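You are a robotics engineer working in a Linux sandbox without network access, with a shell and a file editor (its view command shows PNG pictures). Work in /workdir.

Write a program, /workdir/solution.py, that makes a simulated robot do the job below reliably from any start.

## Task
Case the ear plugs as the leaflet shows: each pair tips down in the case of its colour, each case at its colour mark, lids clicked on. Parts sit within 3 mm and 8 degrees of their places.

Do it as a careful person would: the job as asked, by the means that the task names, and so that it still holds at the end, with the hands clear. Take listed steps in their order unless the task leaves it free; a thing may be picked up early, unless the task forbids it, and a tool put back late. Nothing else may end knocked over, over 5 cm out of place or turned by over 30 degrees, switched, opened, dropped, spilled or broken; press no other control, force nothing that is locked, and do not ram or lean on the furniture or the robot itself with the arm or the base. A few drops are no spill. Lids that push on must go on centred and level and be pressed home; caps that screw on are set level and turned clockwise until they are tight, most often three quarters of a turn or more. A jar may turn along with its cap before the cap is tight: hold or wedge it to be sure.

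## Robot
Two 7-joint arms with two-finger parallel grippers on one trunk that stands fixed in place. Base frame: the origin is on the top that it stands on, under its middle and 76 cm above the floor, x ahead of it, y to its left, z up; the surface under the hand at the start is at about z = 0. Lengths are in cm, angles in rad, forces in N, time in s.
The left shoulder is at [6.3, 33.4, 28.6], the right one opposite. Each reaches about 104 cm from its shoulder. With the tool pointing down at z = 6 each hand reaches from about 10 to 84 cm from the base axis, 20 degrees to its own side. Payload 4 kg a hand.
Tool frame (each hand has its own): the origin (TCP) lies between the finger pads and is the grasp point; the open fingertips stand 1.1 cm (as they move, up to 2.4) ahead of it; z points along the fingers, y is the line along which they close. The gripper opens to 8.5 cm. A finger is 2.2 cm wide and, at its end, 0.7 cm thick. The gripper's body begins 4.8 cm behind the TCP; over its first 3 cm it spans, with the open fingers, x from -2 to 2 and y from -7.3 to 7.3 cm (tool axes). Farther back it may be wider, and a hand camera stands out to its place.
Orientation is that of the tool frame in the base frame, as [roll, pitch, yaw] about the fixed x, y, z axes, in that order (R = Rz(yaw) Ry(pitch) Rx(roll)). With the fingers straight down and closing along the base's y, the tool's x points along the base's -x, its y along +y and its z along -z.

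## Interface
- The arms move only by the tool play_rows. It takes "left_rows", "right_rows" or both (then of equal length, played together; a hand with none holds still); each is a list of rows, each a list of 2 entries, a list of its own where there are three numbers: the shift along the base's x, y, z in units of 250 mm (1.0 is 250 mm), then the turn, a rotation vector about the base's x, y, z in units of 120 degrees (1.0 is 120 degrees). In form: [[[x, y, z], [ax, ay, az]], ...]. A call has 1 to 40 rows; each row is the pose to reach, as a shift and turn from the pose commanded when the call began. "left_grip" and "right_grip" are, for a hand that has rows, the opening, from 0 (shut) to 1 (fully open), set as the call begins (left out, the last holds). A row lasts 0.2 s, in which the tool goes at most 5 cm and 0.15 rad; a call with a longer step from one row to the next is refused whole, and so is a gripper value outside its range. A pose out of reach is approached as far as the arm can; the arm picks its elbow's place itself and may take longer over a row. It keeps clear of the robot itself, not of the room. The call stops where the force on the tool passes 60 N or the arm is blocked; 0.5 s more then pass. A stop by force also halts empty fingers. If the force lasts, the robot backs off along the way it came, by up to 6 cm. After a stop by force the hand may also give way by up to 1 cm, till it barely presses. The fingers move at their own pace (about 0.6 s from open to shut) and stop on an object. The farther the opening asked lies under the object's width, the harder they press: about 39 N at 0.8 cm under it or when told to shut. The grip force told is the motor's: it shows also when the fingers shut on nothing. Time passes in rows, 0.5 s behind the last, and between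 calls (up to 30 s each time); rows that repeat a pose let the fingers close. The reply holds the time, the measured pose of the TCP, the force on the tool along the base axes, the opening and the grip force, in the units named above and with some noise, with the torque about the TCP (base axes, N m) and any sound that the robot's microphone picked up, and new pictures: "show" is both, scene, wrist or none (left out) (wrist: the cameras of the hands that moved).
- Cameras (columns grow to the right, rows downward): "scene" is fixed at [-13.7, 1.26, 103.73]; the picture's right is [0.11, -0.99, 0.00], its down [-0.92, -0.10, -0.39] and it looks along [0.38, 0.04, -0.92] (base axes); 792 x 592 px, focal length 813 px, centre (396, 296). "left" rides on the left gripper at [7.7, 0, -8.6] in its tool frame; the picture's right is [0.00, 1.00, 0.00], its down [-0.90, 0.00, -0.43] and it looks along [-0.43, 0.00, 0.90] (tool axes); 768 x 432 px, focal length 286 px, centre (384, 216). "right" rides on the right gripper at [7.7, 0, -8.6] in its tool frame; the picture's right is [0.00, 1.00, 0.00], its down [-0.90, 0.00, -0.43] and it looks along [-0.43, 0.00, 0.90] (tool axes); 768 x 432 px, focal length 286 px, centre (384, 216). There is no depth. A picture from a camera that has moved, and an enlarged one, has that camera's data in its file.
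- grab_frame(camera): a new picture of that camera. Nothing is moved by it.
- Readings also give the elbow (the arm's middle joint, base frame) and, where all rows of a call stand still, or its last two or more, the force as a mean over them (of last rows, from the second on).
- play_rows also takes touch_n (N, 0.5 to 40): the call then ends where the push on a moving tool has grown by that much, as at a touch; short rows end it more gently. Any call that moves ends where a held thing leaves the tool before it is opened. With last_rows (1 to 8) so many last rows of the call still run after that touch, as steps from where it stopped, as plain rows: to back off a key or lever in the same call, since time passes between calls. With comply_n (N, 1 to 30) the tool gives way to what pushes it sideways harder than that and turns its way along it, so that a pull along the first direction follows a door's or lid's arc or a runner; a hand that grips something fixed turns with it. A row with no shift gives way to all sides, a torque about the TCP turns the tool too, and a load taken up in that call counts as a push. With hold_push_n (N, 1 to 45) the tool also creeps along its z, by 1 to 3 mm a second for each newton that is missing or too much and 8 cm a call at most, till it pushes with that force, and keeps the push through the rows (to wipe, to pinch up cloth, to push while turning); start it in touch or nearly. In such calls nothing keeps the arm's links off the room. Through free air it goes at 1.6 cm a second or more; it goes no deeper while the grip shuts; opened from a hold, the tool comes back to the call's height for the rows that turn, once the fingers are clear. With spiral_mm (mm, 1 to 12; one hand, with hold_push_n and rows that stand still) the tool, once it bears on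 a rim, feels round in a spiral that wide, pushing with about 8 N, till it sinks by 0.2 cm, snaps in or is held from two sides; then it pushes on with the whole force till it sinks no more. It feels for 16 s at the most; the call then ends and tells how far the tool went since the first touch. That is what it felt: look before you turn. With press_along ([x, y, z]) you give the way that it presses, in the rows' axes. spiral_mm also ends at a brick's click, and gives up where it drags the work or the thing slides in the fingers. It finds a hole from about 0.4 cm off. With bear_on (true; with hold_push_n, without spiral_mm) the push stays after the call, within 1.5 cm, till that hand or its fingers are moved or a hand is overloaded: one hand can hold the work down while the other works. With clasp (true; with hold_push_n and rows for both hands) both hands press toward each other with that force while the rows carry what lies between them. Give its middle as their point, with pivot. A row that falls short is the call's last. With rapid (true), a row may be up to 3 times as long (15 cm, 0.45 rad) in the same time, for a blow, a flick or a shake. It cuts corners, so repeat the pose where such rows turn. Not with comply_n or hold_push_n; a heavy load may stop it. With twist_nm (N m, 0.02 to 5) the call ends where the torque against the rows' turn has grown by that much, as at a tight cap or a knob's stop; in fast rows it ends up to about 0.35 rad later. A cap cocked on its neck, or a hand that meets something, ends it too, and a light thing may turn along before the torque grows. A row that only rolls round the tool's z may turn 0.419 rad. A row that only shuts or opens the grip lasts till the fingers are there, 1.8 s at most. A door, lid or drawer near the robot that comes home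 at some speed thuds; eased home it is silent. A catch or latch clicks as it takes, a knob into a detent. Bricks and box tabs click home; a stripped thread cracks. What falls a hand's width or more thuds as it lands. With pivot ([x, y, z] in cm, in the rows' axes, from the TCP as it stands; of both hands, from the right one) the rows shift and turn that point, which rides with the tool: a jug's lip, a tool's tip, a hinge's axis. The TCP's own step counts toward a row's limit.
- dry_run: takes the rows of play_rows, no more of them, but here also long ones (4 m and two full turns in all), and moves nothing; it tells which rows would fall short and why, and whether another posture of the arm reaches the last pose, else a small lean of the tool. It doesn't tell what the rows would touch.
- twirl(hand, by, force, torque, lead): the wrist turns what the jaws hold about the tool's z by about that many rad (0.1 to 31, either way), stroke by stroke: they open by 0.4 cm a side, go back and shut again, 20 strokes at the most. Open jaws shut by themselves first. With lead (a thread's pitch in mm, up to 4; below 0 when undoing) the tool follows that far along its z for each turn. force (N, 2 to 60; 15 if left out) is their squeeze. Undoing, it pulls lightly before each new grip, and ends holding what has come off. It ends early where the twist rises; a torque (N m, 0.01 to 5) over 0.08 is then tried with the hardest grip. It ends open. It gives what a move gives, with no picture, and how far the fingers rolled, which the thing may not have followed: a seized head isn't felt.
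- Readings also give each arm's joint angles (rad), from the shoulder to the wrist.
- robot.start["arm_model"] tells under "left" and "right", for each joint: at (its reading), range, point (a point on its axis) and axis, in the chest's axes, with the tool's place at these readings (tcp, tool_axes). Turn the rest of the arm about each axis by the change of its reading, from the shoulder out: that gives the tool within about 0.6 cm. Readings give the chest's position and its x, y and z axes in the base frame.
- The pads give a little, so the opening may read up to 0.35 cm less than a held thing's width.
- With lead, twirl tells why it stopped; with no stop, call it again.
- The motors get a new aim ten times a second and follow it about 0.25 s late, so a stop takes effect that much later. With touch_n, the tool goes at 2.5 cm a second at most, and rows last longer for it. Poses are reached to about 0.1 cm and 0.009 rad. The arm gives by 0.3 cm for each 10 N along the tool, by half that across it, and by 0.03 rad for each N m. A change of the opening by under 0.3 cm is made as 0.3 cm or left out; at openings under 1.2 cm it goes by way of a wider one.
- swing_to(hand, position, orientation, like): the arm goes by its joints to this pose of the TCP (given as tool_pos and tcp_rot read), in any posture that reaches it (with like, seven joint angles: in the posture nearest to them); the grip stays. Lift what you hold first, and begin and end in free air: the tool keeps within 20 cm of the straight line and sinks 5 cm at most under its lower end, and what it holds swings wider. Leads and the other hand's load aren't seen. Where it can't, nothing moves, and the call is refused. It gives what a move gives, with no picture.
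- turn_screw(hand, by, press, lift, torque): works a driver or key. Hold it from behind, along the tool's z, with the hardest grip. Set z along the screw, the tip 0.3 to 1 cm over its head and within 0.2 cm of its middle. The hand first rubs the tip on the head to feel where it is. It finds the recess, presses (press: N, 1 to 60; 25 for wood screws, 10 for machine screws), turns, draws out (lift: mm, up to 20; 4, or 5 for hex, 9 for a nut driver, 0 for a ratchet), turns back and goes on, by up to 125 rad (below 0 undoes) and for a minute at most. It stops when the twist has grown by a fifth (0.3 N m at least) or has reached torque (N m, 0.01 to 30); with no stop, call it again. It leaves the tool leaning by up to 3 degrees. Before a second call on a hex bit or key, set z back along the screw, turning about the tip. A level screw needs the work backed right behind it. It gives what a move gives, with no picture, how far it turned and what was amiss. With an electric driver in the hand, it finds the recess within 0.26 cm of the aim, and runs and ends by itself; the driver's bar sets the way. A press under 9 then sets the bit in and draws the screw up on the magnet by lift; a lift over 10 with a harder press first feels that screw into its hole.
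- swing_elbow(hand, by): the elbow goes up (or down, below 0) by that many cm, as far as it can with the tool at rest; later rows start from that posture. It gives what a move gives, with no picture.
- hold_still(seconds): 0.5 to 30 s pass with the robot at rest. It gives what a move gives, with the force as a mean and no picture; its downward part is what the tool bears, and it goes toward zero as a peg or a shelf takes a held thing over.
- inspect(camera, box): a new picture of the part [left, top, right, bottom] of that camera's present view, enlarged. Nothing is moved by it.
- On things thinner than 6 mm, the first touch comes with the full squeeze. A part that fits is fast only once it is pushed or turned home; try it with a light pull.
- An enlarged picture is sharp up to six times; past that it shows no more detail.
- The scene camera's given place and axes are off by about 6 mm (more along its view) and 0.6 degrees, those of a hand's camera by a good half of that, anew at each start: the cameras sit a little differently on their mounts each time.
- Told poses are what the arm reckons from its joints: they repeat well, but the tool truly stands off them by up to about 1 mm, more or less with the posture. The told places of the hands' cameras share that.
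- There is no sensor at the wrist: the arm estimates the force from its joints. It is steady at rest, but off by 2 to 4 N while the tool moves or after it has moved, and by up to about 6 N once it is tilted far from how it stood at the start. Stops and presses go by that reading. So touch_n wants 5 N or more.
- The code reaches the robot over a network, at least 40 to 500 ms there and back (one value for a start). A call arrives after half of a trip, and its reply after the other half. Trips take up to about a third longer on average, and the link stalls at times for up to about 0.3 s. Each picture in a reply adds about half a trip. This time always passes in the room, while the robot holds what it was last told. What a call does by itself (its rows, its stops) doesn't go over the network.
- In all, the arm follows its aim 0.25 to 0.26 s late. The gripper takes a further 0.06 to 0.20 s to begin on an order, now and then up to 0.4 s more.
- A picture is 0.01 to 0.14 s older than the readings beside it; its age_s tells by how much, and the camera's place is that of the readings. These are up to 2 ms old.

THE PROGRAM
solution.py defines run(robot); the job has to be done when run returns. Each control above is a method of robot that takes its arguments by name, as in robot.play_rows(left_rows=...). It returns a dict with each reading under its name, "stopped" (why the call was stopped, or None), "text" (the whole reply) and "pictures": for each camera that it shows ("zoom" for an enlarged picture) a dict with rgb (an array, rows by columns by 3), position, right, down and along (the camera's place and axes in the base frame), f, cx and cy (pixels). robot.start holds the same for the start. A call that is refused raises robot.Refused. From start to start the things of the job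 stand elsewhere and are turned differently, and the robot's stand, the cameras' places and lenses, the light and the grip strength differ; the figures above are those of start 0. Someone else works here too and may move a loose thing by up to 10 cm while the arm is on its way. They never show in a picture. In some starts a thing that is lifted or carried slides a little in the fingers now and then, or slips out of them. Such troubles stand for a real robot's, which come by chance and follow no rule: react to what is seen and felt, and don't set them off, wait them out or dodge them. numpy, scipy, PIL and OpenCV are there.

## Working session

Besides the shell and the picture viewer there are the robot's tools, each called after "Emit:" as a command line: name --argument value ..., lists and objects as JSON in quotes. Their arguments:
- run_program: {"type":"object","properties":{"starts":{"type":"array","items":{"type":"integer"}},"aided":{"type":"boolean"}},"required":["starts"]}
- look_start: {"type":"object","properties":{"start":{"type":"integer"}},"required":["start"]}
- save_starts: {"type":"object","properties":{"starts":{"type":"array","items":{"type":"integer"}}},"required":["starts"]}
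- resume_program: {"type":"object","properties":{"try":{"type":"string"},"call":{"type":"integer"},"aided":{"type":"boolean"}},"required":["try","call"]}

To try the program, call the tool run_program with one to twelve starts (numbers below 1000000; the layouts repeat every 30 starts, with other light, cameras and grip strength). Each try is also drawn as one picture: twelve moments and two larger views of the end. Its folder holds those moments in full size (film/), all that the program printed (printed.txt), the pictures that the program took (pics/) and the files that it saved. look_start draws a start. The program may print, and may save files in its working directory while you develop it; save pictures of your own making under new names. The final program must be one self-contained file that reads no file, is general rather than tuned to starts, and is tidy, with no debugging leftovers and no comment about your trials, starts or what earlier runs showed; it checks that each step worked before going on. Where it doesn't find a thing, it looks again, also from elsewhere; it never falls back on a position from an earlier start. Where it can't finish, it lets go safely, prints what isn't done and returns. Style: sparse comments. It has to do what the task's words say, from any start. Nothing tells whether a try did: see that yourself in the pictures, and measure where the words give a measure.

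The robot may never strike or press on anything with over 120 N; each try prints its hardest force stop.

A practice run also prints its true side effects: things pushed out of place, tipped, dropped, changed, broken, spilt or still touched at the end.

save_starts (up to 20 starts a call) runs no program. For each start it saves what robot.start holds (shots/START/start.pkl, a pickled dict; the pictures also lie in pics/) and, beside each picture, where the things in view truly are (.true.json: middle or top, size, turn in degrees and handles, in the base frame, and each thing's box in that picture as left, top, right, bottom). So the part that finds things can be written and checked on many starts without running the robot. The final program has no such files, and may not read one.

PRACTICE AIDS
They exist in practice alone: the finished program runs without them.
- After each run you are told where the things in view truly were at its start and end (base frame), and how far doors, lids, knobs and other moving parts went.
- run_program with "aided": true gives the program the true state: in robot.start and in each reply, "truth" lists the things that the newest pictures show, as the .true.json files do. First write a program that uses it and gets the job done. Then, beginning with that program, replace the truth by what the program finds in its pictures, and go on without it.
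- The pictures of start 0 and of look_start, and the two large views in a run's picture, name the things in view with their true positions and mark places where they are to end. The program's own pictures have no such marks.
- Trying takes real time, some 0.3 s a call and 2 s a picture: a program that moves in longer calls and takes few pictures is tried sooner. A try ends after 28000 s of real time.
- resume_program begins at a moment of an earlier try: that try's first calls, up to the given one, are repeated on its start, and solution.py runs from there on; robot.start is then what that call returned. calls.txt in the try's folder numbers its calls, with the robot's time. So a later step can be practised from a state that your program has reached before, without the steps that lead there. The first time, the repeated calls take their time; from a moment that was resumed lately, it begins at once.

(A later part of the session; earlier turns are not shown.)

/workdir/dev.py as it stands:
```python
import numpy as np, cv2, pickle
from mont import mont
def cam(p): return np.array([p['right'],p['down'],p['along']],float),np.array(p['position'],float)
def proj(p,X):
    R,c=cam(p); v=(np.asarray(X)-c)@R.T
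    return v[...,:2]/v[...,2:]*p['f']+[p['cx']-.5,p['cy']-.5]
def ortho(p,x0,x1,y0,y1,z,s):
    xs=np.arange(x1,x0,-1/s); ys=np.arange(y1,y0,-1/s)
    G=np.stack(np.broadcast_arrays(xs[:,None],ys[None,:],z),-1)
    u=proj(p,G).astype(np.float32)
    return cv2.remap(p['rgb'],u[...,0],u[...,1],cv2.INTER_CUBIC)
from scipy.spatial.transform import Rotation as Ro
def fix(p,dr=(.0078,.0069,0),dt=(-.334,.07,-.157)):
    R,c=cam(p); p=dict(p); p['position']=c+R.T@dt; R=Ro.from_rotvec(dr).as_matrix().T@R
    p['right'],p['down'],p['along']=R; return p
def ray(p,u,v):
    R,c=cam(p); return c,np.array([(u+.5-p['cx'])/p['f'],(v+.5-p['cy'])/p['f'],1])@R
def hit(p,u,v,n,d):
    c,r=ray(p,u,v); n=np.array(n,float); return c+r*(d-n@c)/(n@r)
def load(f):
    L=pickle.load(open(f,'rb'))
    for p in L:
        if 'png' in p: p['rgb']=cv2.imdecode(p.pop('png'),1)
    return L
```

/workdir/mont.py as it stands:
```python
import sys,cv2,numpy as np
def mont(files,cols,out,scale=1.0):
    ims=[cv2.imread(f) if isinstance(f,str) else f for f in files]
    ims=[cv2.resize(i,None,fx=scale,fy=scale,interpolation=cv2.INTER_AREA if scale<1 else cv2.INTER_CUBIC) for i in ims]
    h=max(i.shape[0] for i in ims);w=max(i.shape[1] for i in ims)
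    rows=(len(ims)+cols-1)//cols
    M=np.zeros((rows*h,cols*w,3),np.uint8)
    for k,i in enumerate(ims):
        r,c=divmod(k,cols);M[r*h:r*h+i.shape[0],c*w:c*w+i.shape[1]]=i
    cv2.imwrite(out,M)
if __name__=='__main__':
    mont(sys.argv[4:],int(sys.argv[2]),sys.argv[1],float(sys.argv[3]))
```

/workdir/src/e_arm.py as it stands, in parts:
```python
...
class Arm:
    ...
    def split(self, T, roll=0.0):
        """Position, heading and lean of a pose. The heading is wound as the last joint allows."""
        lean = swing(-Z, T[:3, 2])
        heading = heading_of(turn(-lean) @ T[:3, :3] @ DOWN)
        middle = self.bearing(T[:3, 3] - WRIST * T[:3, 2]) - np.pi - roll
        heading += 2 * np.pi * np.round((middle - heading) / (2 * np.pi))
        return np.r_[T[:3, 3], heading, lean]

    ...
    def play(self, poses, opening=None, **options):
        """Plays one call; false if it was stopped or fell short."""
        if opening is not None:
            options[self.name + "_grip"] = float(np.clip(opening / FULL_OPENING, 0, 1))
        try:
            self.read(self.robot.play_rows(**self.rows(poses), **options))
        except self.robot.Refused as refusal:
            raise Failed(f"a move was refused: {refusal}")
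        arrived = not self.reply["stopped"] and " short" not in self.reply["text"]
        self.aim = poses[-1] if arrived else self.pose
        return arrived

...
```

Emit:
run_program --starts '[1,2,3,4,7,8,12,14,15,17,18,23]' --aided true

```text
start 1: the program crashed; ended at 27 s after 26 calls; force stops 0; side effects: none; picture: runs/011_start1/film.png
truly, at the start (base frame, cm): sample case middle [24.1, 20.8, 2.1], turned 93.0 degrees; sample ear plug middle [21.3, -32.4, 2.6], turned -90.0 degrees; sample ear plug middle [29.2, -21.4, 2.4], turned 79.0 degrees; sample case middle [33.8, 15.0, 2.1], turned 172.0 degrees; sample ear plug middle [14.7, -21.9, 1.5], turned 66.0 degrees; sample ear plug middle [23.3, -38.2, 2.4], turned -106.0 degrees; sample case middle [29.4, 28.5, 2.1], turned 178.0 degrees; sample ear plug middle [14.9, -33.9, 1.5], turned -3.0 degrees; sample ear plug middle [30.6, -28.9, 2.4], turned -11.0 degrees; sample case middle [19.0, 12.5, 2.1], turned -63.0 degrees; sample ear plug middle [14.9, -25.5, 1.5], turned -40.0 degrees; sample ear plug middle [27.7, -32.4, 2.6], turned -90.0 degrees; sample case lid middle [35.3, 8.2, 2.1], turned -86.0 degrees; sample case lid middle [35.3, -0.6, 2.1], turned -96.0 degrees; sample case lid middle [38.0, -9.9, 2.1], turned -95.0 degrees; sample case lid middle [35.3, -18.2, 2.1], turned -92.0 degrees
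truly, at the end (base frame, cm): sample case middle [24.1, 20.8, 2.1], turned 93.0 degrees; sample ear plug middle [21.3, -32.4, 2.6], turned -90.0 degrees; sample ear plug middle [29.2, -21.4, 2.4], turned 79.0 degrees; sample case middle [33.8, 15.0, 2.1], turned 172.0 degrees; sample ear plug middle [14.7, -21.9, 1.5], turned 66.0 degrees; sample ear plug middle [23.3, -38.2, 2.4], turned -106.0 degrees; sample case middle [29.4, 28.5, 2.1], turned 178.0 degrees; sample ear plug middle [14.9, -33.9, 1.5], turned -3.0 degrees; sample ear plug middle [30.6, -28.9, 2.4], turned -11.0 degrees; sample case middle [19.0, 12.5, 2.1], turned -63.0 degrees; sample ear plug middle [14.9, -25.5, 1.5], turned -40.0 degrees; sample ear plug middle [27.7, -32.4, 2.6], turned -90.0 degrees; sample case lid middle [35.3, 8.2, 2.1], turned -86.0 degrees; sample case lid middle [35.3, -0.6, 2.1], turned -96.0 degrees; sample case lid middle [38.0, -9.9, 2.1], turned -95.0 degrees; sample case lid middle [35.3, -18.2, 2.1], turned -92.0 degrees
Traceback (most recent call last):
  File "solution.py", line 703, in run
    if arm is L: go(R,P(sx,sy,24,-90)); R.park(); L.unpark(stand[:3,3])
                                        ~~~~~~^^
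  File "solution.py", line 680, in park
    self.move(shifted(self.aim, Z * max(0, 30 - self.aim[2, 3])),
    ~~~~~~~~~^^^^^^^^^^^^^^^^^^^^^^^^^^^^^^^^^^^^^^^^^^^^^^^^^^^^
  File "solution.py", line 668, in move
    raise Failed(f"the {self.name} arm didn't get there: {self.reply['stopped'] or 'out of reach'}")
<run_path>.Failed: the right arm didn't get there: out of reach

start 2: the program crashed; ended at 29 s after 26 calls; force stops 0; side effects: none; picture: runs/011_start2/film.png
truly, at the start (base frame, cm): sample case middle [21.3, 26.6, 2.1], turned -178.0 degrees; sample ear plug middle [21.1, -29.8, 2.4], turned -19.0 degrees; sample ear plug middle [32.7, -19.0, 2.6], turned -90.0 degrees; sample case middle [36.6, 20.6, 2.1], turned 118.0 degrees; sample ear plug middle [22.0, -19.0, 2.4], turned 150.0 degrees; sample ear plug middle [32.7, -31.6, 2.6], turned -90.0 degrees; sample case middle [36.3, 31.6, 2.1], turned 89.0 degrees; sample ear plug middle [19.7, -35.3, 1.5], turned 166.0 degrees; sample ear plug middle [36.3, -23.7, 2.4], turned 6.0 degrees; sample case middle [20.9, 17.0, 2.1], turned -52.0 degrees; sample ear plug middle [23.7, -21.9, 2.4], turned -157.0 degrees; sample ear plug middle [36.1, -26.4, 2.4], turned 107.0 degrees; sample case lid middle [38.2, 11.5, 2.1], turned -174.0 degrees; sample case lid middle [41.5, 4.3, 2.1], turned -175.0 degrees; sample case lid middle [43.2, -1.8, 2.1], turned -90.0 degrees; sample case lid middle [39.5, -16.0, 2.1], turned -136.0 degrees
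truly, at the end (base frame, cm): sample case middle [21.3, 26.6, 2.1], turned -178.0 degrees; sample ear plug middle [21.1, -29.8, 2.4], turned -19.0 degrees; sample ear plug middle [32.7, -19.0, 2.6], turned -90.0 degrees; sample case middle [36.6, 20.6, 2.1], turned 118.0 degrees; sample ear plug middle [22.0, -19.0, 2.4], turned 150.0 degrees; sample ear plug middle [32.7, -31.6, 2.6], turned -90.0 degrees; sample case middle [36.3, 31.6, 2.1], turned 89.0 degrees; sample ear plug middle [19.7, -35.3, 1.5], turned 166.0 degrees; sample ear plug middle [36.3, -23.7, 2.4], turned 6.0 degrees; sample case middle [20.9, 17.0, 2.1], turned -52.0 degrees; sample ear plug middle [23.7, -21.9, 2.4], turned -157.0 degrees; sample ear plug middle [36.1, -26.4, 2.4], turned 107.0 degrees; sample case lid middle [38.2, 11.5, 2.1], turned -174.0 degrees; sample case lid middle [41.5, 4.3, 2.1], turned -175.0 degrees; sample case lid middle [43.2, -1.8, 2.1], turned -90.0 degrees; sample case lid middle [39.5, -16.0, 2.1], turned -136.0 degrees
Traceback (most recent call last):
  File "solution.py", line 703, in run
    if arm is L: go(R,P(sx,sy,24,-90)); R.park(); L.unpark(stand[:3,3])
                                        ~~~~~~^^
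  File "solution.py", line 680, in park
    self.move(shifted(self.aim, Z * max(0, 30 - self.aim[2, 3])),
    ~~~~~~~~~^^^^^^^^^^^^^^^^^^^^^^^^^^^^^^^^^^^^^^^^^^^^^^^^^^^^
  File "solution.py", line 668, in move
    raise Failed(f"the {self.name} arm didn't get there: {self.reply['stopped'] or 'out of reach'}")
<run_path>.Failed: the right arm didn't get there: out of reach

start 3: the program crashed; ended at 33 s after 27 calls; force stops 0; side effects: none; picture: runs/011_start3/film.png
truly, at the start (base frame, cm): sample case middle [29.3, 23.0, 2.1], turned 116.0 degrees; sample ear plug middle [21.3, -31.5, 2.4], turned -5.0 degrees; sample ear plug middle [32.7, -24.0, 2.6], turned -90.0 degrees; sample case middle [34.7, 14.5, 2.1], turned -98.0 degrees; sample ear plug middle [22.5, -25.3, 2.4], turned 54.0 degrees; sample ear plug middle [37.8, -41.1, 1.5], turned -176.0 degrees; sample case middle [35.1, 23.8, 2.1], turned -94.0 degrees; sample ear plug middle [30.4, -38.4, 2.4], turned 115.0 degrees; sample ear plug middle [32.7, -28.2, 2.6], turned -90.0 degrees; sample case middle [18.9, 13.3, 1.7], turned -103.0 degrees; sample ear plug middle [26.3, -28.2, 2.6], turned -90.0 degrees; sample ear plug middle [36.6, -30.7, 2.4], turned 17.0 degrees; sample case lid middle [41.0, 10.5, 2.1], turned 100.0 degrees; sample case lid middle [41.0, 1.3, 2.1], turned 87.0 degrees; sample case lid middle [40.3, -9.4, 2.1], turned -87.0 degrees; sample case lid middle [43.2, -17.1, 2.1], turned 152.0 degrees
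truly, at the end (base frame, cm): sample case middle [29.3, 23.0, 2.1], turned 116.0 degrees; sample ear plug middle [21.3, -31.5, 2.4], turned -5.0 degrees; sample ear plug middle [32.7, -24.0, 2.6], turned -90.0 degrees; sample case middle [34.7, 14.5, 2.1], turned -98.0 degrees; sample ear plug middle [22.5, -25.3, 2.4], turned 54.0 degrees; sample ear plug middle [37.8, -41.1, 1.5], turned -176.0 degrees; sample case middle [35.1, 23.8, 2.1], turned -94.0 degrees; sample ear plug middle [30.4, -38.4, 2.4], turned 115.0 degrees; sample ear plug middle [32.7, -28.2, 2.6], turned -90.0 degrees; sample case middle [18.9, 13.3, 1.7], turned -103.0 degrees; sample ear plug middle [26.3, -28.2, 2.6], turned -90.0 degrees; sample ear plug middle [36.6, -30.7, 2.4], turned 17.0 degrees; sample case lid middle [41.0, 10.5, 2.1], turned 100.0 degrees; sample case lid middle [41.0, 1.3, 2.1], turned 87.0 degrees; sample case lid middle [40.3, -9.4, 2.1], turned -87.0 degrees; sample case lid middle [43.2, -17.1, 2.1], turned 152.0 degrees
Traceback (most recent call last):
  File "solution.py", line 703, in run
    if arm is L: go(R,P(sx,sy,24,-90)); R.park(); L.unpark(stand[:3,3])
                                        ~~~~~~^^
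  File "solution.py", line 680, in park
    self.move(shifted(self.aim, Z * max(0, 30 - self.aim[2, 3])),
    ~~~~~~~~~^^^^^^^^^^^^^^^^^^^^^^^^^^^^^^^^^^^^^^^^^^^^^^^^^^^^
  File "solution.py", line 668, in move
    raise Failed(f"the {self.name} arm didn't get there: {self.reply['stopped'] or 'out of reach'}")
<run_path>.Failed: the right arm didn't get there: out of reach

start 4: the program crashed; ended at 30 s after 27 calls; force stops 0; side effects: none; picture: runs/011_start4/film.png
truly, at the start (base frame, cm): sample ear plug middle [21.3, -32.4, 2.6], turned -90.0 degrees; sample ear plug middle [27.7, -24.0, 2.6], turned -90.0 degrees; sample case middle [30.0, 12.3, 2.1], turned 81.0 degrees; sample ear plug middle [21.3, -24.0, 2.6], turned -90.0 degrees; sample ear plug middle [24.7, -39.7, 2.4], turned 25.0 degrees; sample case middle [28.5, 21.6, 2.1], turned -41.0 degrees; sample ear plug middle [17.7, -41.5, 0.6], turned 2.0 degrees; sample ear plug middle [24.6, -29.6, 2.4], turned 115.0 degrees; sample ear plug middle [18.5, -26.3, 2.4], turned -137.0 degrees; sample ear plug middle [30.4, -32.6, 2.4], turned -172.0 degrees; sample case lid middle [35.3, 8.2, 2.1], turned -86.0 degrees; sample case lid middle [35.1, -1.8, 2.1], turned 132.0 degrees; sample case lid middle [37.3, -10.7, 2.1], turned -64.0 degrees; sample case lid middle [32.1, -19.7, 2.1], turned -92.0 degrees; sampler leaflet middle [51.0, 8.5, 13.3], turned -90.0 degrees; sample stand middle [24.3, -5.0, 2.0], turned -90.0 degrees
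truly, at the end (base frame, cm): sample case middle [14.7, 27.7, 1.9], turned 67.0 degrees; sample ear plug middle [21.3, -32.4, 2.6], turned -90.0 degrees; sample ear plug middle [27.7, -24.0, 2.6], turned -90.0 degrees; sample case middle [30.0, 12.3, 2.1], turned 81.0 degrees; sample ear plug middle [21.3, -24.0, 2.6], turned -90.0 degrees; sample ear plug middle [24.7, -39.7, 2.4], turned 25.0 degrees; sample case middle [28.5, 21.6, 2.1], turned -41.0 degrees; sample ear plug middle [17.7, -41.5, 0.6], turned 2.0 degrees; sample ear plug middle [24.6, -29.6, 2.4], turned 115.0 degrees; sample case middle [18.7, 19.7, 2.1], turned 151.0 degrees; sample ear plug middle [18.5, -26.3, 2.4], turned -137.0 degrees; sample ear plug middle [30.4, -32.6, 2.4], turned -172.0 degrees; sample case lid middle [35.3, 8.2, 2.1], turned -86.0 degrees; sample case lid middle [35.1, -1.8, 2.1], turned 132.0 degrees; sample case lid middle [37.3, -10.7, 2.1], turned -64.0 degrees; sample case lid middle [32.1, -19.7, 2.1], turned -92.0 degrees
Traceback (most recent call last):
  File "solution.py", line 703, in run
    if arm is L: go(R,P(sx,sy,24,-90)); R.park(); L.unpark(stand[:3,3])
                                        ~~~~~~^^
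  File "solution.py", line 680, in park
    self.move(shifted(self.aim, Z * max(0, 30 - self.aim[2, 3])),
    ~~~~~~~~~^^^^^^^^^^^^^^^^^^^^^^^^^^^^^^^^^^^^^^^^^^^^^^^^^^^^
  File "solution.py", line 668, in move
    raise Failed(f"the {self.name} arm didn't get there: {self.reply['stopped'] or 'out of reach'}")
<run_path>.Failed: the right arm didn't get there: out of reach

start 7: the program crashed; ended at 30 s after 26 calls; force stops 0; side effects: none; picture: runs/011_start7/film.png
truly, at the start (base frame, cm): sample case middle [28.6, 24.9, 2.1], turned 58.0 degrees; sample ear plug middle [26.3, -32.4, 2.6], turned -90.0 degrees; sample ear plug middle [32.7, -24.0, 2.6], turned -90.0 degrees; sample case middle [34.7, 14.5, 2.1], turned -98.0 degrees; sample ear plug middle [23.6, -21.1, 2.4], turned 26.0 degrees; sample ear plug middle [35.0, -35.6, 2.4], turned 20.0 degrees; sample case middle [35.8, 25.6, 2.1], turned -164.0 degrees; sample ear plug middle [18.9, -37.6, 0.6], turned 125.0 degrees; sample ear plug middle [32.7, -28.2, 2.6], turned -90.0 degrees; sample case middle [21.9, 18.5, 2.1], turned 73.0 degrees; sample ear plug middle [21.3, -26.0, 2.4], turned -52.0 degrees; sample ear plug middle [32.7, -32.4, 2.6], turned -90.0 degrees; sample case lid middle [40.7, 3.9, 2.1], turned 136.0 degrees; sample case lid middle [40.3, -3.1, 2.1], turned -23.0 degrees; sample case lid middle [39.7, -10.8, 2.1], turned 49.0 degrees; sample case lid middle [44.9, -18.0, 2.0], turned -8.0 degrees
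truly, at the end (base frame, cm): sample case middle [28.6, 24.9, 2.1], turned 58.0 degrees; sample ear plug middle [26.3, -32.4, 2.6], turned -90.0 degrees; sample ear plug middle [32.7, -24.0, 2.6], turned -90.0 degrees; sample case middle [34.7, 14.5, 2.1], turned -98.0 degrees; sample ear plug middle [23.6, -21.1, 2.4], turned 26.0 degrees; sample ear plug middle [35.0, -35.6, 2.4], turned 20.0 degrees; sample case middle [35.8, 25.6, 2.1], turned -164.0 degrees; sample ear plug middle [18.9, -37.6, 0.6], turned 125.0 degrees; sample ear plug middle [32.7, -28.2, 2.6], turned -90.0 degrees; sample case middle [21.9, 18.5, 2.1], turned 73.0 degrees; sample ear plug middle [21.3, -26.0, 2.4], turned -52.0 degrees; sample ear plug middle [32.7, -32.4, 2.6], turned -90.0 degrees; sample case lid middle [40.7, 3.9, 2.1], turned 136.0 degrees; sample case lid middle [40.3, -3.1, 2.1], turned -23.0 degrees; sample case lid middle [39.7, -10.8, 2.1], turned 49.0 degrees; sample stand middle [29.3, -5.0, 2.0], turned -90.0 degrees
Traceback (most recent call last):
  File "solution.py", line 703, in run
    if arm is L: go(R,P(sx,sy,24,-90)); R.park(); L.unpark(stand[:3,3])
                                        ~~~~~~^^
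  File "solution.py", line 680, in park
    self.move(shifted(self.aim, Z * max(0, 30 - self.aim[2, 3])),
    ~~~~~~~~~^^^^^^^^^^^^^^^^^^^^^^^^^^^^^^^^^^^^^^^^^^^^^^^^^^^^
  File "solution.py", line 668, in move
    raise Failed(f"the {self.name} arm didn't get there: {self.reply['stopped'] or 'out of reach'}")
<run_path>.Failed: the right arm didn't get there: out of reach

start 8: the program crashed; ended at 29 s after 27 calls; force stops 0; side effects: none; picture: runs/011_start8/film.png
truly, at the start (base frame, cm): sample case middle [21.3, 22.4, 2.1], turned -105.0 degrees; sample ear plug middle [22.9, -37.6, 2.4], turned -108.0 degrees; sample ear plug middle [35.0, -20.6, 2.4], turned 0.0 degrees; sample case middle [34.7, 14.5, 2.1], turned -98.0 degrees; sample ear plug middle [24.1, -24.0, 2.4], turned 99.0 degrees; sample ear plug middle [35.0, -40.9, 1.5], turned -44.0 degrees; sample case middle [31.2, 22.6, 2.1], turned 48.0 degrees; sample ear plug middle [24.8, -42.2, 0.6], turned 170.0 degrees; sample ear plug middle [32.7, -28.2, 2.6], turned -90.0 degrees; sample case middle [24.5, 13.2, 2.1], turned 75.0 degrees; sample ear plug middle [24.3, -28.6, 2.4], turned 83.0 degrees; sample ear plug middle [29.3, -37.3, 2.4], turned -133.0 degrees; sample case lid middle [41.5, 9.7, 2.1], turned 122.0 degrees; sample case lid middle [40.3, -0.6, 2.1], turned -96.0 degrees; sample case lid middle [40.3, -9.4, 2.1], turned -87.0 degrees; sample case lid middle [40.3, -18.2, 2.1], turned -92.0 degrees
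truly, at the end (base frame, cm): sample case middle [21.3, 22.4, 2.1], turned -105.0 degrees; sample ear plug middle [22.9, -37.6, 2.4], turned -108.0 degrees; sample ear plug middle [35.0, -20.6, 2.4], turned 0.0 degrees; sample case middle [34.7, 14.5, 2.1], turned -98.0 degrees; sample ear plug middle [24.1, -24.0, 2.4], turned 99.0 degrees; sample ear plug middle [35.0, -40.9, 1.5], turned -44.0 degrees; sample case middle [31.2, 22.6, 2.1], turned 48.0 degrees; sample ear plug middle [24.8, -42.2, 0.6], turned 170.0 degrees; sample ear plug middle [32.7, -28.2, 2.6], turned -90.0 degrees; sample case middle [24.5, 13.2, 2.1], turned 75.0 degrees; sample ear plug middle [24.3, -28.6, 2.4], turned 83.0 degrees; sample ear plug middle [29.3, -37.3, 2.4], turned -133.0 degrees; sample case lid middle [41.5, 9.7, 2.1], turned 122.0 degrees; sample case lid middle [40.3, -0.6, 2.1], turned -96.0 degrees; sample case lid middle [40.3, -9.4, 2.1], turned -87.0 degrees; sample case lid middle [40.3, -18.2, 2.1], turned -92.0 degrees
Traceback (most recent call last):
  File "solution.py", line 703, in run
    if arm is L: go(R,P(sx,sy,24,-90)); R.park(); L.unpark(stand[:3,3])
                                        ~~~~~~^^
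  File "solution.py", line 680, in park
    self.move(shifted(self.aim, Z * max(0, 30 - self.aim[2, 3])),
    ~~~~~~~~~^^^^^^^^^^^^^^^^^^^^^^^^^^^^^^^^^^^^^^^^^^^^^^^^^^^^
  File "solution.py", line 668, in move
    raise Failed(f"the {self.name} arm didn't get there: {self.reply['stopped'] or 'out of reach'}")
<run_path>.Failed: the right arm didn't get there: out of reach

start 12: the program crashed; ended at 25 s after 26 calls; force stops 0; side effects: none; picture: runs/011_start12/film.png
truly, at the start (base frame, cm): sample case middle [20.2, 38.2, 2.1], turned 106.0 degrees; sample ear plug middle [17.5, -22.5, 2.4], turned -159.0 degrees; sample ear plug middle [24.0, -14.7, 2.4], turned -86.0 degrees; sample case middle [28.2, 22.9, 2.1], turned -42.0 degrees; sample ear plug middle [14.0, -11.6, 0.6], turned 102.0 degrees; sample ear plug middle [31.4, -29.4, 2.4], turned -147.0 degrees; sample case middle [29.8, 37.4, 2.1], turned -122.0 degrees; sample ear plug middle [21.3, -26.6, 2.6], turned -90.0 degrees; sample ear plug middle [30.1, -20.5, 2.4], turned -138.0 degrees; sample case middle [14.5, 20.9, 1.8], turned -162.0 degrees; sample ear plug middle [17.9, -18.6, 2.4], turned 173.0 degrees; sample ear plug middle [33.5, -22.6, 2.4], turned -91.0 degrees; sample case lid middle [35.3, 18.2, 2.1], turned -86.0 degrees; sample case lid middle [35.3, 9.4, 2.1], turned -96.0 degrees; sample case lid middle [37.8, 0.3, 2.1], turned 94.0 degrees; sample case lid middle [38.6, -7.2, 2.1], turned 66.0 degrees
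truly, at the end (base frame, cm): sample case middle [20.2, 38.2, 2.1], turned 106.0 degrees; sample ear plug middle [17.5, -22.5, 2.4], turned -159.0 degrees; sample ear plug middle [24.0, -14.7, 2.4], turned -86.0 degrees; sample case middle [28.2, 22.9, 2.1], turned -42.0 degrees; sample ear plug middle [14.0, -11.6, 0.6], turned 102.0 degrees; sample case middle [29.8, 37.4, 2.1], turned -122.0 degrees; sample ear plug middle [21.3, -26.6, 2.6], turned -90.0 degrees; sample ear plug middle [30.1, -20.5, 2.4], turned -138.0 degrees; sample case middle [14.5, 20.9, 1.8], turned -162.0 degrees; sample ear plug middle [17.9, -18.6, 2.4], turned 173.0 degrees; sample ear plug middle [33.5, -22.6, 2.4], turned -91.0 degrees; sample case lid middle [35.3, 18.2, 2.1], turned -86.0 degrees; sample case lid middle [35.3, 9.4, 2.1], turned -96.0 degrees; sample case lid middle [37.8, 0.3, 2.1], turned 94.0 degrees; sample case lid middle [38.6, -7.2, 2.1], turned 66.0 degrees; sample stand middle [24.3, 5.0, 2.0], turned -90.0 degrees
Traceback (most recent call last):
  File "solution.py", line 703, in run
    if arm is L: go(R,P(sx,sy,24,-90)); R.park(); L.unpark(stand[:3,3])
                                        ~~~~~~^^
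  File "solution.py", line 680, in park
    self.move(shifted(self.aim, Z * max(0, 30 - self.aim[2, 3])),
    ~~~~~~~~~^^^^^^^^^^^^^^^^^^^^^^^^^^^^^^^^^^^^^^^^^^^^^^^^^^^^
  File "solution.py", line 668, in move
    raise Failed(f"the {self.name} arm didn't get there: {self.reply['stopped'] or 'out of reach'}")
<run_path>.Failed: the right arm didn't get there: out of reach

start 14: the program crashed; ended at 26 s after 26 calls; force stops 0; side effects: none; picture: runs/011_start14/film.png
truly, at the start (base frame, cm): sample case middle [21.9, 30.3, 2.1], turned -150.0 degrees; sample ear plug middle [22.1, -28.7, 2.4], turned -57.0 degrees; sample ear plug middle [35.2, -16.5, 2.4], turned -14.0 degrees; sample case middle [34.9, 21.7, 2.1], turned -12.0 degrees; sample ear plug middle [21.8, -16.8, 2.4], turned -78.0 degrees; sample ear plug middle [30.1, -36.6, 0.6], turned 4.0 degrees; sample case middle [32.8, 31.6, 2.1], turned 165.0 degrees; sample ear plug middle [19.9, -33.9, 1.5], turned -31.0 degrees; sample ear plug middle [32.7, -23.2, 2.6], turned -90.0 degrees; sample case middle [19.8, 21.2, 1.9], turned -170.0 degrees; sample ear plug middle [22.6, -19.8, 1.5], turned -94.0 degrees; sample ear plug middle [29.0, -27.4, 2.4], turned -47.0 degrees; sample case lid middle [40.3, 13.2, 2.1], turned -86.0 degrees; sample case lid middle [40.3, 4.4, 2.1], turned -96.0 degrees; sample case lid middle [40.3, -4.4, 2.1], turned -87.0 degrees; sample case lid middle [41.7, -14.4, 2.1], turned 136.0 degrees
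truly, at the end (base frame, cm): sample case middle [21.9, 30.3, 2.1], turned -150.0 degrees; sample ear plug middle [22.1, -28.7, 2.4], turned -57.0 degrees; sample ear plug middle [35.2, -16.5, 2.4], turned -14.0 degrees; sample case middle [34.9, 21.7, 2.1], turned -12.0 degrees; sample ear plug middle [21.8, -16.8, 2.4], turned -78.0 degrees; sample ear plug middle [30.1, -36.6, 0.6], turned 4.0 degrees; sample case middle [32.8, 31.6, 2.1], turned 165.0 degrees; sample ear plug middle [19.9, -33.9, 1.5], turned -31.0 degrees; sample ear plug middle [32.7, -23.2, 2.6], turned -90.0 degrees; sample case middle [19.8, 21.2, 1.9], turned -170.0 degrees; sample ear plug middle [22.6, -19.8, 1.5], turned -94.0 degrees; sample ear plug middle [29.0, -27.4, 2.4], turned -47.0 degrees; sample case lid middle [40.3, 13.2, 2.1], turned -86.0 degrees; sample case lid middle [40.3, 4.4, 2.1], turned -96.0 degrees; sample case lid middle [40.3, -4.4, 2.1], turned -87.0 degrees; sample case lid middle [41.7, -14.4, 2.1], turned 136.0 degrees
Traceback (most recent call last):
  File "solution.py", line 703, in run
    if arm is L: go(R,P(sx,sy,24,-90)); R.park(); L.unpark(stand[:3,3])
                                        ~~~~~~^^
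  File "solution.py", line 680, in park
    self.move(shifted(self.aim, Z * max(0, 30 - self.aim[2, 3])),
    ~~~~~~~~~^^^^^^^^^^^^^^^^^^^^^^^^^^^^^^^^^^^^^^^^^^^^^^^^^^^^
  File "solution.py", line 668, in move
    raise Failed(f"the {self.name} arm didn't get there: {self.reply['stopped'] or 'out of reach'}")
<run_path>.Failed: the right arm didn't get there: out of reach

start 15: the program crashed; ended at 32 s after 26 calls; force stops 0; side effects: none; picture: runs/011_start15/film.png
truly, at the start (base frame, cm): sample case middle [18.2, 26.2, 2.1], turned -4.0 degrees; sample ear plug middle [19.3, -32.3, 2.4], turned 165.0 degrees; sample ear plug middle [31.3, -25.0, 1.5], turned 110.0 degrees; sample case middle [26.1, 14.4, 2.1], turned -15.0 degrees; sample ear plug middle [22.0, -21.4, 2.4], turned -173.0 degrees; sample ear plug middle [28.5, -40.9, 1.5], turned -165.0 degrees; sample case middle [26.6, 27.3, 2.1], turned 84.0 degrees; sample ear plug middle [23.3, -37.0, 2.4], turned 165.0 degrees; sample ear plug middle [32.4, -29.5, 2.4], turned -99.0 degrees; sample case middle [13.9, 16.1, 1.7], turned 66.0 degrees; sample ear plug middle [17.4, -28.9, 2.4], turned 80.0 degrees; sample ear plug middle [31.3, -33.9, 2.4], turned -165.0 degrees; sample case lid middle [35.3, 8.2, 2.1], turned -86.0 degrees; sample case lid middle [35.3, -0.6, 2.1], turned -96.0 degrees; sample case lid middle [35.3, -9.4, 2.1], turned -87.0 degrees; sample case lid middle [35.3, -18.2, 2.1], turned -92.0 degrees
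truly, at the end (base frame, cm): sample case middle [18.2, 26.2, 2.1], turned -4.0 degrees; sample ear plug middle [19.3, -32.3, 2.4], turned 165.0 degrees; sample ear plug middle [31.3, -25.0, 1.5], turned 110.0 degrees; sample case middle [26.1, 14.4, 2.1], turned -15.0 degrees; sample ear plug middle [22.0, -21.4, 2.4], turned -173.0 degrees; sample case middle [26.6, 27.3, 2.1], turned 84.0 degrees; sample ear plug middle [23.3, -37.0, 2.4], turned 165.0 degrees; sample ear plug middle [32.4, -29.5, 2.4], turned -99.0 degrees; sample case middle [13.9, 16.1, 1.7], turned 66.0 degrees; sample ear plug middle [17.4, -28.9, 2.4], turned 80.0 degrees; sample ear plug middle [31.3, -33.9, 2.4], turned -165.0 degrees; sample case lid middle [35.3, 8.2, 2.1], turned -86.0 degrees; sample case lid middle [35.3, -0.6, 2.1], turned -96.0 degrees; sample case lid middle [35.3, -9.4, 2.1], turned -87.0 degrees; sample case lid middle [35.3, -18.2, 2.1], turned -92.0 degrees; sample stand middle [24.3, -5.0, 2.0], turned -90.0 degrees
Traceback (most recent call last):
  File "solution.py", line 703, in run
    if arm is L: go(R,P(sx,sy,24,-90)); R.park(); L.unpark(stand[:3,3])
                                        ~~~~~~^^
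  File "solution.py", line 680, in park
    self.move(shifted(self.aim, Z * max(0, 30 - self.aim[2, 3])),
    ~~~~~~~~~^^^^^^^^^^^^^^^^^^^^^^^^^^^^^^^^^^^^^^^^^^^^^^^^^^^^
  File "solution.py", line 668, in move
    raise Failed(f"the {self.name} arm didn't get there: {self.reply['stopped'] or 'out of reach'}")
<run_path>.Failed: the right arm didn't get there: out of reach

start 17: the program crashed; ended at 30 s after 26 calls; force stops 0; side effects: none; picture: runs/011_start17/film.png
truly, at the start (base frame, cm): sample case middle [16.2, 35.2, 2.1], turned -140.0 degrees; sample ear plug middle [21.3, -22.4, 2.6], turned -90.0 degrees; sample ear plug middle [25.7, -11.9, 2.4], turned -81.0 degrees; sample case middle [30.3, 25.8, 2.1], turned -1.0 degrees; sample ear plug middle [28.4, -31.3, 1.5], turned -118.0 degrees; sample case middle [25.2, 37.0, 2.1], turned -25.0 degrees; sample ear plug middle [14.0, -30.2, 0.6], turned 118.0 degrees; sample ear plug middle [27.7, -18.2, 2.6], turned -90.0 degrees; sample case middle [19.7, 26.4, 2.1], turned 21.0 degrees; sample ear plug middle [17.1, -15.9, 2.4], turned -36.0 degrees; sample ear plug middle [24.1, -22.2, 2.4], turned -116.0 degrees; sample case lid middle [33.5, 19.9, 2.1], turned -180.0 degrees; sample case lid middle [33.9, 6.4, 2.1], turned -48.0 degrees; sample case lid middle [32.9, -2.0, 2.1], turned -174.0 degrees; sample case lid middle [40.0, -10.3, 1.9], turned 53.0 degrees; sampler leaflet middle [51.0, 18.5, 13.3], turned -90.0 degrees
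truly, at the end (base frame, cm): sample case middle [16.2, 35.2, 2.1], turned -140.0 degrees; sample ear plug middle [25.7, -11.9, 2.4], turned -81.0 degrees; sample case middle [30.3, 25.8, 2.1], turned -1.0 degrees; sample ear plug middle [28.4, -31.3, 1.5], turned -118.0 degrees; sample case middle [25.2, 37.0, 2.1], turned -25.0 degrees; sample ear plug middle [14.0, -30.2, 0.6], turned 118.0 degrees; sample case middle [19.7, 26.4, 2.1], turned 21.0 degrees; sample ear plug middle [17.1, -15.9, 2.4], turned -36.0 degrees; sample ear plug middle [24.1, -22.2, 2.4], turned -116.0 degrees; sample case lid middle [33.5, 19.9, 2.1], turned -180.0 degrees; sample case lid middle [33.9, 6.4, 2.1], turned -48.0 degrees; sample case lid middle [32.9, -2.0, 2.1], turned -174.0 degrees; sample case lid middle [40.0, -10.3, 1.9], turned 53.0 degrees; sample stand middle [24.3, 5.0, 2.0], turned -90.0 degrees; grey parts board middle [27.5, 5.0, 1.4], turned -90.0 degrees; sampler leaflet middle [51.0, 18.5, 13.3], turned -90.0 degrees
Traceback (most recent call last):
  File "solution.py", line 703, in run
    if arm is L: go(R,P(sx,sy,24,-90)); R.park(); L.unpark(stand[:3,3])
                                        ~~~~~~^^
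  File "solution.py", line 680, in park
    self.move(shifted(self.aim, Z * max(0, 30 - self.aim[2, 3])),
    ~~~~~~~~~^^^^^^^^^^^^^^^^^^^^^^^^^^^^^^^^^^^^^^^^^^^^^^^^^^^^
  File "solution.py", line 668, in move
    raise Failed(f"the {self.name} arm didn't get there: {self.reply['stopped'] or 'out of reach'}")
<run_path>.Failed: the right arm didn't get there: out of reach

start 18: the program crashed; ended at 35 s after 26 calls; force stops 0; side effects: none; picture: runs/011_start18/film.png
truly, at the start (base frame, cm): sample case middle [14.8, 28.6, 1.9], turned -165.0 degrees; sample ear plug middle [16.6, -32.8, 2.4], turned 90.0 degrees; sample ear plug middle [24.0, -21.5, 2.4], turned 50.0 degrees; sample case middle [29.7, 14.5, 2.1], turned -98.0 degrees; sample ear plug middle [14.9, -23.2, 1.5], turned -98.0 degrees; sample ear plug middle [24.4, -38.4, 2.4], turned 49.0 degrees; sample case middle [24.5, 31.4, 1.7], turned -172.0 degrees; sample ear plug middle [14.7, -40.2, 1.5], turned 43.0 degrees; sample ear plug middle [18.5, -29.6, 2.4], turned 13.0 degrees; sample case middle [20.8, 19.4, 2.1], turned 5.0 degrees; sample ear plug middle [19.4, -30.8, 2.4], turned 9.0 degrees; sample ear plug middle [29.8, -34.2, 2.4], turned 104.0 degrees; sample case lid middle [36.7, 11.2, 2.1], turned 133.0 degrees; sample case lid middle [36.2, 2.4, 2.1], turned 143.0 degrees; sample case lid middle [35.3, -9.4, 2.1], turned -87.0 degrees; sample case lid middle [35.3, -18.2, 2.1], turned -92.0 degrees
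truly, at the end (base frame, cm): sample case middle [14.8, 28.6, 1.9], turned -165.0 degrees; sample ear plug middle [16.6, -32.8, 2.4], turned 90.0 degrees; sample ear plug middle [24.0, -21.5, 2.4], turned 50.0 degrees; sample case middle [29.7, 14.5, 2.1], turned -98.0 degrees; sample ear plug middle [14.9, -23.2, 1.5], turned -98.0 degrees; sample ear plug middle [24.4, -38.4, 2.4], turned 49.0 degrees; sample case middle [24.5, 31.4, 1.7], turned -172.0 degrees; sample ear plug middle [14.7, -40.2, 1.5], turned 43.0 degrees; sample ear plug middle [18.5, -29.6, 2.4], turned 13.0 degrees; sample case middle [20.8, 19.4, 2.1], turned 5.0 degrees; sample ear plug middle [19.4, -30.8, 2.4], turned 9.0 degrees; sample ear plug middle [29.8, -34.2, 2.4], turned 104.0 degrees; sample case lid middle [36.7, 11.2, 2.1], turned 133.0 degrees; sample case lid middle [36.2, 2.4, 2.1], turned 143.0 degrees; sample case lid middle [35.3, -9.4, 2.1], turned -87.0 degrees; sample stand middle [24.3, -5.0, 2.0], turned -90.0 degrees
Traceback (most recent call last):
  File "solution.py", line 703, in run
    if arm is L: go(R,P(sx,sy,24,-90)); R.park(); L.unpark(stand[:3,3])
                                        ~~~~~~^^
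  File "solution.py", line 680, in park
    self.move(shifted(self.aim, Z * max(0, 30 - self.aim[2, 3])),
    ~~~~~~~~~^^^^^^^^^^^^^^^^^^^^^^^^^^^^^^^^^^^^^^^^^^^^^^^^^^^^
  File "solution.py", line 668, in move
    raise Failed(f"the {self.name} arm didn't get there: {self.reply['stopped'] or 'out of reach'}")
<run_path>.Failed: the right arm didn't get there: out of reach

start 23: the program crashed; ended at 26 s after 26 calls; force stops 0; side effects: none; picture: runs/011_start23/film.png
truly, at the start (base frame, cm): sample case middle [25.2, 33.0, 2.1], turned -83.0 degrees; sample ear plug middle [22.4, -25.9, 2.4], turned 110.0 degrees; sample ear plug middle [32.7, -19.0, 2.6], turned -90.0 degrees; sample case middle [32.4, 20.4, 2.1], turned -101.0 degrees; sample ear plug middle [29.0, -16.9, 2.4], turned -124.0 degrees; sample ear plug middle [31.2, -36.6, 0.6], turned -167.0 degrees; sample case middle [37.0, 30.2, 2.1], turned -79.0 degrees; sample ear plug middle [22.7, -29.5, 1.5], turned 137.0 degrees; sample ear plug middle [32.7, -23.2, 2.6], turned -90.0 degrees; sample case middle [20.0, 25.0, 2.0], turned 17.0 degrees; sample ear plug middle [22.9, -22.3, 2.4], turned 141.0 degrees; sample ear plug middle [37.8, -24.9, 2.4], turned 139.0 degrees; sample case lid middle [40.0, 16.6, 2.1], turned 96.0 degrees; sample case lid middle [40.3, 4.4, 2.1], turned -96.0 degrees; sample case lid middle [40.3, -4.4, 2.1], turned -87.0 degrees; sample case lid middle [40.3, -13.2, 2.1], turned -92.0 degrees
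truly, at the end (base frame, cm): sample case middle [25.2, 33.0, 2.1], turned -83.0 degrees; sample ear plug middle [32.7, -19.0, 2.6], turned -90.0 degrees; sample case middle [32.4, 20.4, 2.1], turned -101.0 degrees; sample ear plug middle [29.0, -16.9, 2.4], turned -124.0 degrees; sample case middle [37.0, 30.2, 2.1], turned -79.0 degrees; sample ear plug middle [32.7, -23.2, 2.6], turned -90.0 degrees; sample case middle [20.0, 25.0, 2.0], turned 17.0 degrees; sample ear plug middle [22.9, -22.3, 2.4], turned 141.0 degrees; sample ear plug middle [37.8, -24.9, 2.4], turned 139.0 degrees; sample case lid middle [40.0, 16.6, 2.1], turned 96.0 degrees; sample case lid middle [40.3, 4.4, 2.1], turned -96.0 degrees; sample case lid middle [40.3, -4.4, 2.1], turned -87.0 degrees; sample case lid middle [40.3, -13.2, 2.1], turned -92.0 degrees; sample stand middle [29.3, 0.0, 2.0], turned -90.0 degrees; grey parts board middle [32.5, 0.0, 1.4], turned -90.0 degrees; sampler leaflet middle [56.0, 13.5, 13.3], turned -90.0 degrees
Traceback (most recent call last):
  File "solution.py", line 703, in run
    if arm is L: go(R,P(sx,sy,24,-90)); R.park(); L.unpark(stand[:3,3])
                                        ~~~~~~^^
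  File "solution.py", line 680, in park
    self.move(shifted(self.aim, Z * max(0, 30 - self.aim[2, 3])),
    ~~~~~~~~~^^^^^^^^^^^^^^^^^^^^^^^^^^^^^^^^^^^^^^^^^^^^^^^^^^^^
  File "solution.py", line 668, in move
    raise Failed(f"the {self.name} arm didn't get there: {self.reply['stopped'] or 'out of reach'}")
<run_path>.Failed: the right arm didn't get there: out of reach
```

```bash
cd /workdir; cut -c1-500 runs/011_start1/out.txt | grep -v '^left\|^chest\|^time' | head -40; tail -5 runs/011_start1/calls.txt
```

```text
!! [27.  0. 23.] time: 11.7
right_tool_pos: [33.29, -0.23, 27.9]
right_tcp_rot: [3.14, 0.003, -1.246]
right_contact_force: [0.6, -0.8, -1.2]
right_ft_torque: [0.09, 0.11, -0.12]
right_grip_width: 8.53
right_grasp_force: 0.1
right_joint angles: [0.229, 1.215, -2.084, 1.557, 1.173, 2.051, 3.058]
right_elbow: [44.6, -25.51, 43.7]
right hand out of reach, approached as far as the arm can: row 17 (row 17: joint 6, 7 at its end (1 is at the shoulder); short by 0.2 cm and 0.105 rad)
right joints allow a turn about the tool's z of: [6.283, 0.0]
[24.47353544 -4.65645415  3.09997372] 0.7516578
!! [25.47353544 -4.65645415  9.        ] time: 12.7
right_tool_pos: [33.06, -0.29, 27.78]
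right_tcp_rot: [3.14, 0.002, -1.237]
right_contact_force: [0.7, -1.1, -0.6]
right_ft_torque: [0.22, 0.2, -0.15]
right_grip_width: 8.53
right_grasp_force: 0.0
right_joint angles: [0.23, 1.215, -2.08, 1.562, 1.169, 2.049, 3.06]
right_elbow: [44.6, -25.51, 43.7]
right hand out of reach, approached as far as the arm can: row 1 (row 1: joint 6, 7 at its end (1 is at the shoulder); short by 0.7 cm and 0.105 rad)
right joints allow a turn about the tool's z of: [6.283, 0.0]
!! [25.47353544 -4.65645415 12.        ] time: 13.6
right_tool_pos: [32.94, -0.31, 27.59]
right_tcp_rot: [-3.138, 0.007, -1.22]
right_contact_force: [0.8, -0.6, -0.7]
right_ft_torque: [0.16, 0.14, -0.05]
right_grip_width: 8.53
right_grasp_force: 0.2
right_joint angles: [0.227, 1.22, -2.086, 1.58, 1.173, 2.042, 3.067]
right_elbow: [44.72, -25.59, 43.6]
right hand out of reach, approached as far as the arm can: row 1 (row 1: joint 6, 7 at its end (1 is at the shoulder); short by 1.4 cm and 0.105 rad)
right joints allow a turn about the tool's z of: [6.283, 0.0]
!! [24.47353544 -4.65645415 16.        ] time: 19.9
right_tool_pos: [24.93, -4.72, 21.1]
right_tcp_rot: [-3.056, 0.073, -0.759]
right_contact_force: [-0.1, 0.4, 0.0]
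right_ft_torque: [-0.07, 0.04, -0.05]
right_grip_width: 8.53
22 24.3 s grab_frame
23 25.1 s play_rows
24 25.2 s grab_frame
25 26.0 s play_rows
26 26.8 s play_rows
```

```bash
cd /workdir && python3 - <<'E'
from lib import *
for s in range(0,30,4):
    st=pickle.load(open(f'shots/{s}/start.pkl','rb'))
    print(s,[(h,np.round(st['arm_model'][h]['axis'][6],1).tolist(),np.round(st['arm_model'][h]['axis'][0],1).tolist(),np.round(st[h+'_joint angles'],1).tolist()) for h in('left','right')])
E
grep -A1 '^!!' -m3 runs/005_start0/out.txt | head -5; grep -h "left" runs/00[5-9]*/out.txt | grep '\[' | cut -c1-200 | head -12
```

```text
0 [('left', [0.0, 0.0, -1.0], [0.0, 0.0, -1.0], [0.6, 0.4, 1.3, 1.6, -0.4, 1.5, -2.5]), ('right', [0.0, -0.0, 1.0], [0.0, 0.0, 1.0], [0.7, 0.3, -0.1, 1.5, 0.0, 1.3, 2.3])]
4 [('left', [0.0, 0.0, -1.0], [0.0, 0.0, -1.0], [-0.9, 0.5, -1.5, 1.6, 0.5, 1.5, 2.6]), ('right', [0.0, -0.0, 1.0], [0.0, 0.0, 1.0], [0.8, 0.4, 0.0, 1.3, -0.0, 1.5, 2.3])]
8 [('left', [0.0, -0.0, -1.0], [0.0, 0.0, -1.0], [-0.9, 0.5, -1.4, 1.6, 0.5, 1.5, 2.6]), ('right', [0.0, -0.0, 1.0], [0.0, 0.0, 1.0], [0.7, 0.3, -0.1, 1.5, 0.0, 1.3, 2.4])]
12 [('left', [-0.0, 0.0, -1.0], [0.0, 0.0, -1.0], [-0.4, 0.5, 0.4, 1.4, -0.2, 1.3, -2.3]), ('right', [0.0, -0.0, 1.0], [0.0, 0.0, 1.0], [0.8, 0.4, 0.0, 1.4, 0.0, 1.3, 2.3])]
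16 [('left', [-0.0, 0.0, -1.0], [0.0, 0.0, -1.0], [-0.1, 0.4, 0.6, 1.5, -0.3, 1.3, -2.4]), ('right', [0.0, 0.0, 1.0], [0.0, 0.0, 1.0], [0.9, 0.5, 0.0, 1.4, -0.0, 1.3, 2.3])]
20 [('left', [-0.0, 0.0, -1.0], [0.0, 0.0, -1.0], [0.1, 0.2, 0.6, 1.7, -0.1, 1.3, -2.7]), ('right', [-0.0, 0.0, 1.0], [0.0, 0.0, 1.0], [0.7, 0.3, -0.1, 1.4, 0.0, 1.4, 2.3])]
24 [('left', [0.0, -0.0, -1.0], [0.0, 0.0, -1.0], [-0.8, 0.5, -1.3, 1.6, 0.5, 1.5, 2.6]), ('right', [0.0, 0.0, 1.0], [0.0, 0.0, 1.0], [0.7, 0.3, -0.1, 1.6, 0.0, 1.2, 2.4])]
28 [('left', [0.0, 0.0, -1.0], [0.0, 0.0, -1.0], [0.5, 0.3, 1.1, 1.6, -0.3, 1.4, -2.5]), ('right', [-0.0, -0.0, 1.0], [0.0, 0.0, 1.0], [0.9, 0.5, 0.0, 1.2, -0.0, 1.5, 2.2])]
left to [35 55 48] at [34.89, 54.96, 48.07] [3.14, 0.003, -3.142] F [-1.7, 1.0, 2.5] w 8.51 0.0 q [0.264, 0.246, 1.295, 1.171, -0.251, 1.888, -2.199] stop None []
left to [ 8 66 48] at [8.13, 66.03, 47.94] [3.14, 0.0, -3.142] F [-0.6, 1.8, 2.5] w 8.51 0.1 q [-0.309, 0.136, 1.442, 1.267, -0.14, 1.854, -1.431] stop None []
left to [35 55 48] at [34.89, 54.96, 48.07] [3.14, 0.003, -3.142] F [-1.7, 1.0, 2.5] w 8.51 0.0 q [0.264, 0.246, 1.295, 1.171, -0.251, 1.888, -2.199] stop None []
left to [ 8 66 48] at [8.13, 66.03, 47.94] [3.14, 0.0, -3.142] F [-0.6, 1.8, 2.5] w 8.51 0.1 q [-0.309, 0.136, 1.442, 1.267, -0.14, 1.854, -1.431] stop None []
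!! left [27.  5. 30.] [27.04  5.04 29.99] [0.552, 0.141, -0.428, 1.744, 0.063, 1.269, 0.574] ['head pan, tilt: [0.101, 1.133]']
!! left [27.  5. 21.] [26.95  4.95 21.  ] [0.452, 0.155, -0.417, 2.07, -0.07, 0.794, 0.756] ['head pan, tilt: [0.101, 1.133]']
!! left [ 27. -10.  21.] [26.95 -9.98 21.05] [0.805, 0.417, -0.358, 1.707, 0.087, 0.883, 0.396] ['head pan, tilt: [0.101, 1.133]']
!! left [ 27. -24.  21.] [ 26.94 -23.96  20.96] [1.019, 0.691, -0.314, 1.229, 0.162, 1.084, 0.257] ['head pan, tilt: [0.101, 1.133]']
!! left [ 27. -38.  21.] [ 26.98 -37.86  20.97] [1.222, 1.117, -0.262, 0.333, 0.192, 1.534, 0.262] ['head pan, tilt: [0.101, 1.133]']
!! left [28.  0. 15.] [28.02  0.08 14.99] [0.473, 0.506, -0.709, 1.901, 0.422, 0.883, 1.749] ['head pan, tilt: [0.101, 1.133]']
!! left [24.  0. 15.] [24.01  0.04 14.98] [1.337, 0.332, 0.176, 2.056, 0.157, 0.698, -1.29] ['head pan, tilt: [0.101, 1.133]']
!! left [ 25.7 -11.9   9.4] [ 25.68 -11.84   9.4 ] [0.958, 0.693, -0.314, 1.648, 0.272, 0.845, 0.183] ['head pan, tilt: [0.101, 1.133]']grep: runs/005_start0/out.txt: No such file or directory
```

```bash
cd /workdir && sed -i 's/- np.pi - roll$/- np.pi - self.side * roll/; s/" short" not in/"short by" not in/' src/e_arm.py && grep -n "side \* roll\|short by" src/e_arm.py && rm -rf runs/011_* && cat src/[a-w]_*.py src/x_survey.py > solution.py
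```

```text
46:        middle = self.bearing(T[:3, 3] - WRIST * T[:3, 2]) - np.pi - self.side * roll
89:        arrived = not self.reply["stopped"] and "short by" not in self.reply["text"]
```

Emit:
run_program --starts '[4]' --aided true

```text
start 4: the program ran to its end; ended at 96 s after 53 calls; force stops 0; side effects: none; picture: runs/012_start4/film.png
truly, at the start (base frame, cm): sample ear plug middle [21.3, -32.4, 2.6], turned -90.0 degrees; sample ear plug middle [27.7, -24.0, 2.6], turned -90.0 degrees; sample case middle [30.0, 12.3, 2.1], turned 81.0 degrees; sample ear plug middle [21.3, -24.0, 2.6], turned -90.0 degrees; sample ear plug middle [24.7, -39.7, 2.4], turned 25.0 degrees; sample case middle [28.5, 21.6, 2.1], turned -41.0 degrees; sample ear plug middle [17.7, -41.5, 0.6], turned 2.0 degrees; sample ear plug middle [24.6, -29.6, 2.4], turned 115.0 degrees; sample ear plug middle [18.5, -26.3, 2.4], turned -137.0 degrees; sample ear plug middle [30.4, -32.6, 2.4], turned -172.0 degrees; sample case lid middle [35.3, 8.2, 2.1], turned -86.0 degrees; sample case lid middle [35.1, -1.8, 2.1], turned 132.0 degrees; sample case lid middle [37.3, -10.7, 2.1], turned -64.0 degrees; sample case lid middle [32.1, -19.7, 2.1], turned -92.0 degrees; sampler leaflet middle [51.0, 8.5, 13.3], turned -90.0 degrees; sample stand middle [24.3, -5.0, 2.0], turned -90.0 degrees
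truly, at the end (base frame, cm): sample case middle [14.7, 27.7, 1.9], turned 67.0 degrees; sample ear plug middle [21.3, -32.4, 2.6], turned -90.0 degrees; sample ear plug middle [27.7, -24.0, 2.6], turned -90.0 degrees; sample case middle [30.0, 12.3, 2.1], turned 81.0 degrees; sample ear plug middle [21.3, -24.0, 2.6], turned -90.0 degrees; sample ear plug middle [24.7, -39.7, 2.4], turned 25.0 degrees; sample case middle [28.5, 21.6, 2.1], turned -41.0 degrees; sample ear plug middle [17.7, -41.5, 0.6], turned 2.0 degrees; sample ear plug middle [24.6, -29.6, 2.4], turned 115.0 degrees; sample case middle [18.7, 19.7, 2.1], turned 151.0 degrees; sample ear plug middle [18.5, -26.3, 2.4], turned -137.0 degrees; sample ear plug middle [30.4, -32.6, 2.4], turned -172.0 degrees; sample case lid middle [35.3, 8.2, 2.1], turned -86.0 degrees; sample case lid middle [35.1, -1.8, 2.1], turned 132.0 degrees; sample case lid middle [37.3, -10.7, 2.1], turned -64.0 degrees; sample case lid middle [32.1, -19.7, 2.1], turned -92.0 degrees
```

```bash
cd /workdir && cat runs/012_start4/out.txt | cut -c1-200 | head; python3 -c "
from dev import *
L=load('runs/012_start4/log.pkl')
mont([p['rgb'][...,::-1] for p in L],5,'v/m.png',0.5)"
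```

```text
[23.89619297 -4.96027253  3.10001409] 0.7877627
!! [ 19.89619297 -12.96027253  16.        ] time: 39.7
left_tool_pos: [5.55, 64.29, 50.97]
left_tcp_rot: [3.138, 0.002, 2.355]
left_contact_force: [1.0, 0.9, 1.0]
left_ft_torque: [0.09, 0.14, -0.01]
left_grip_width: 8.51
left_grasp_force: 0.0
left_joint angles: [-1.473, 0.042, 0.129, 1.161, -0.01, 1.937, -0.756]
left_elbow: [5.6, 34.9, 70.6]
```

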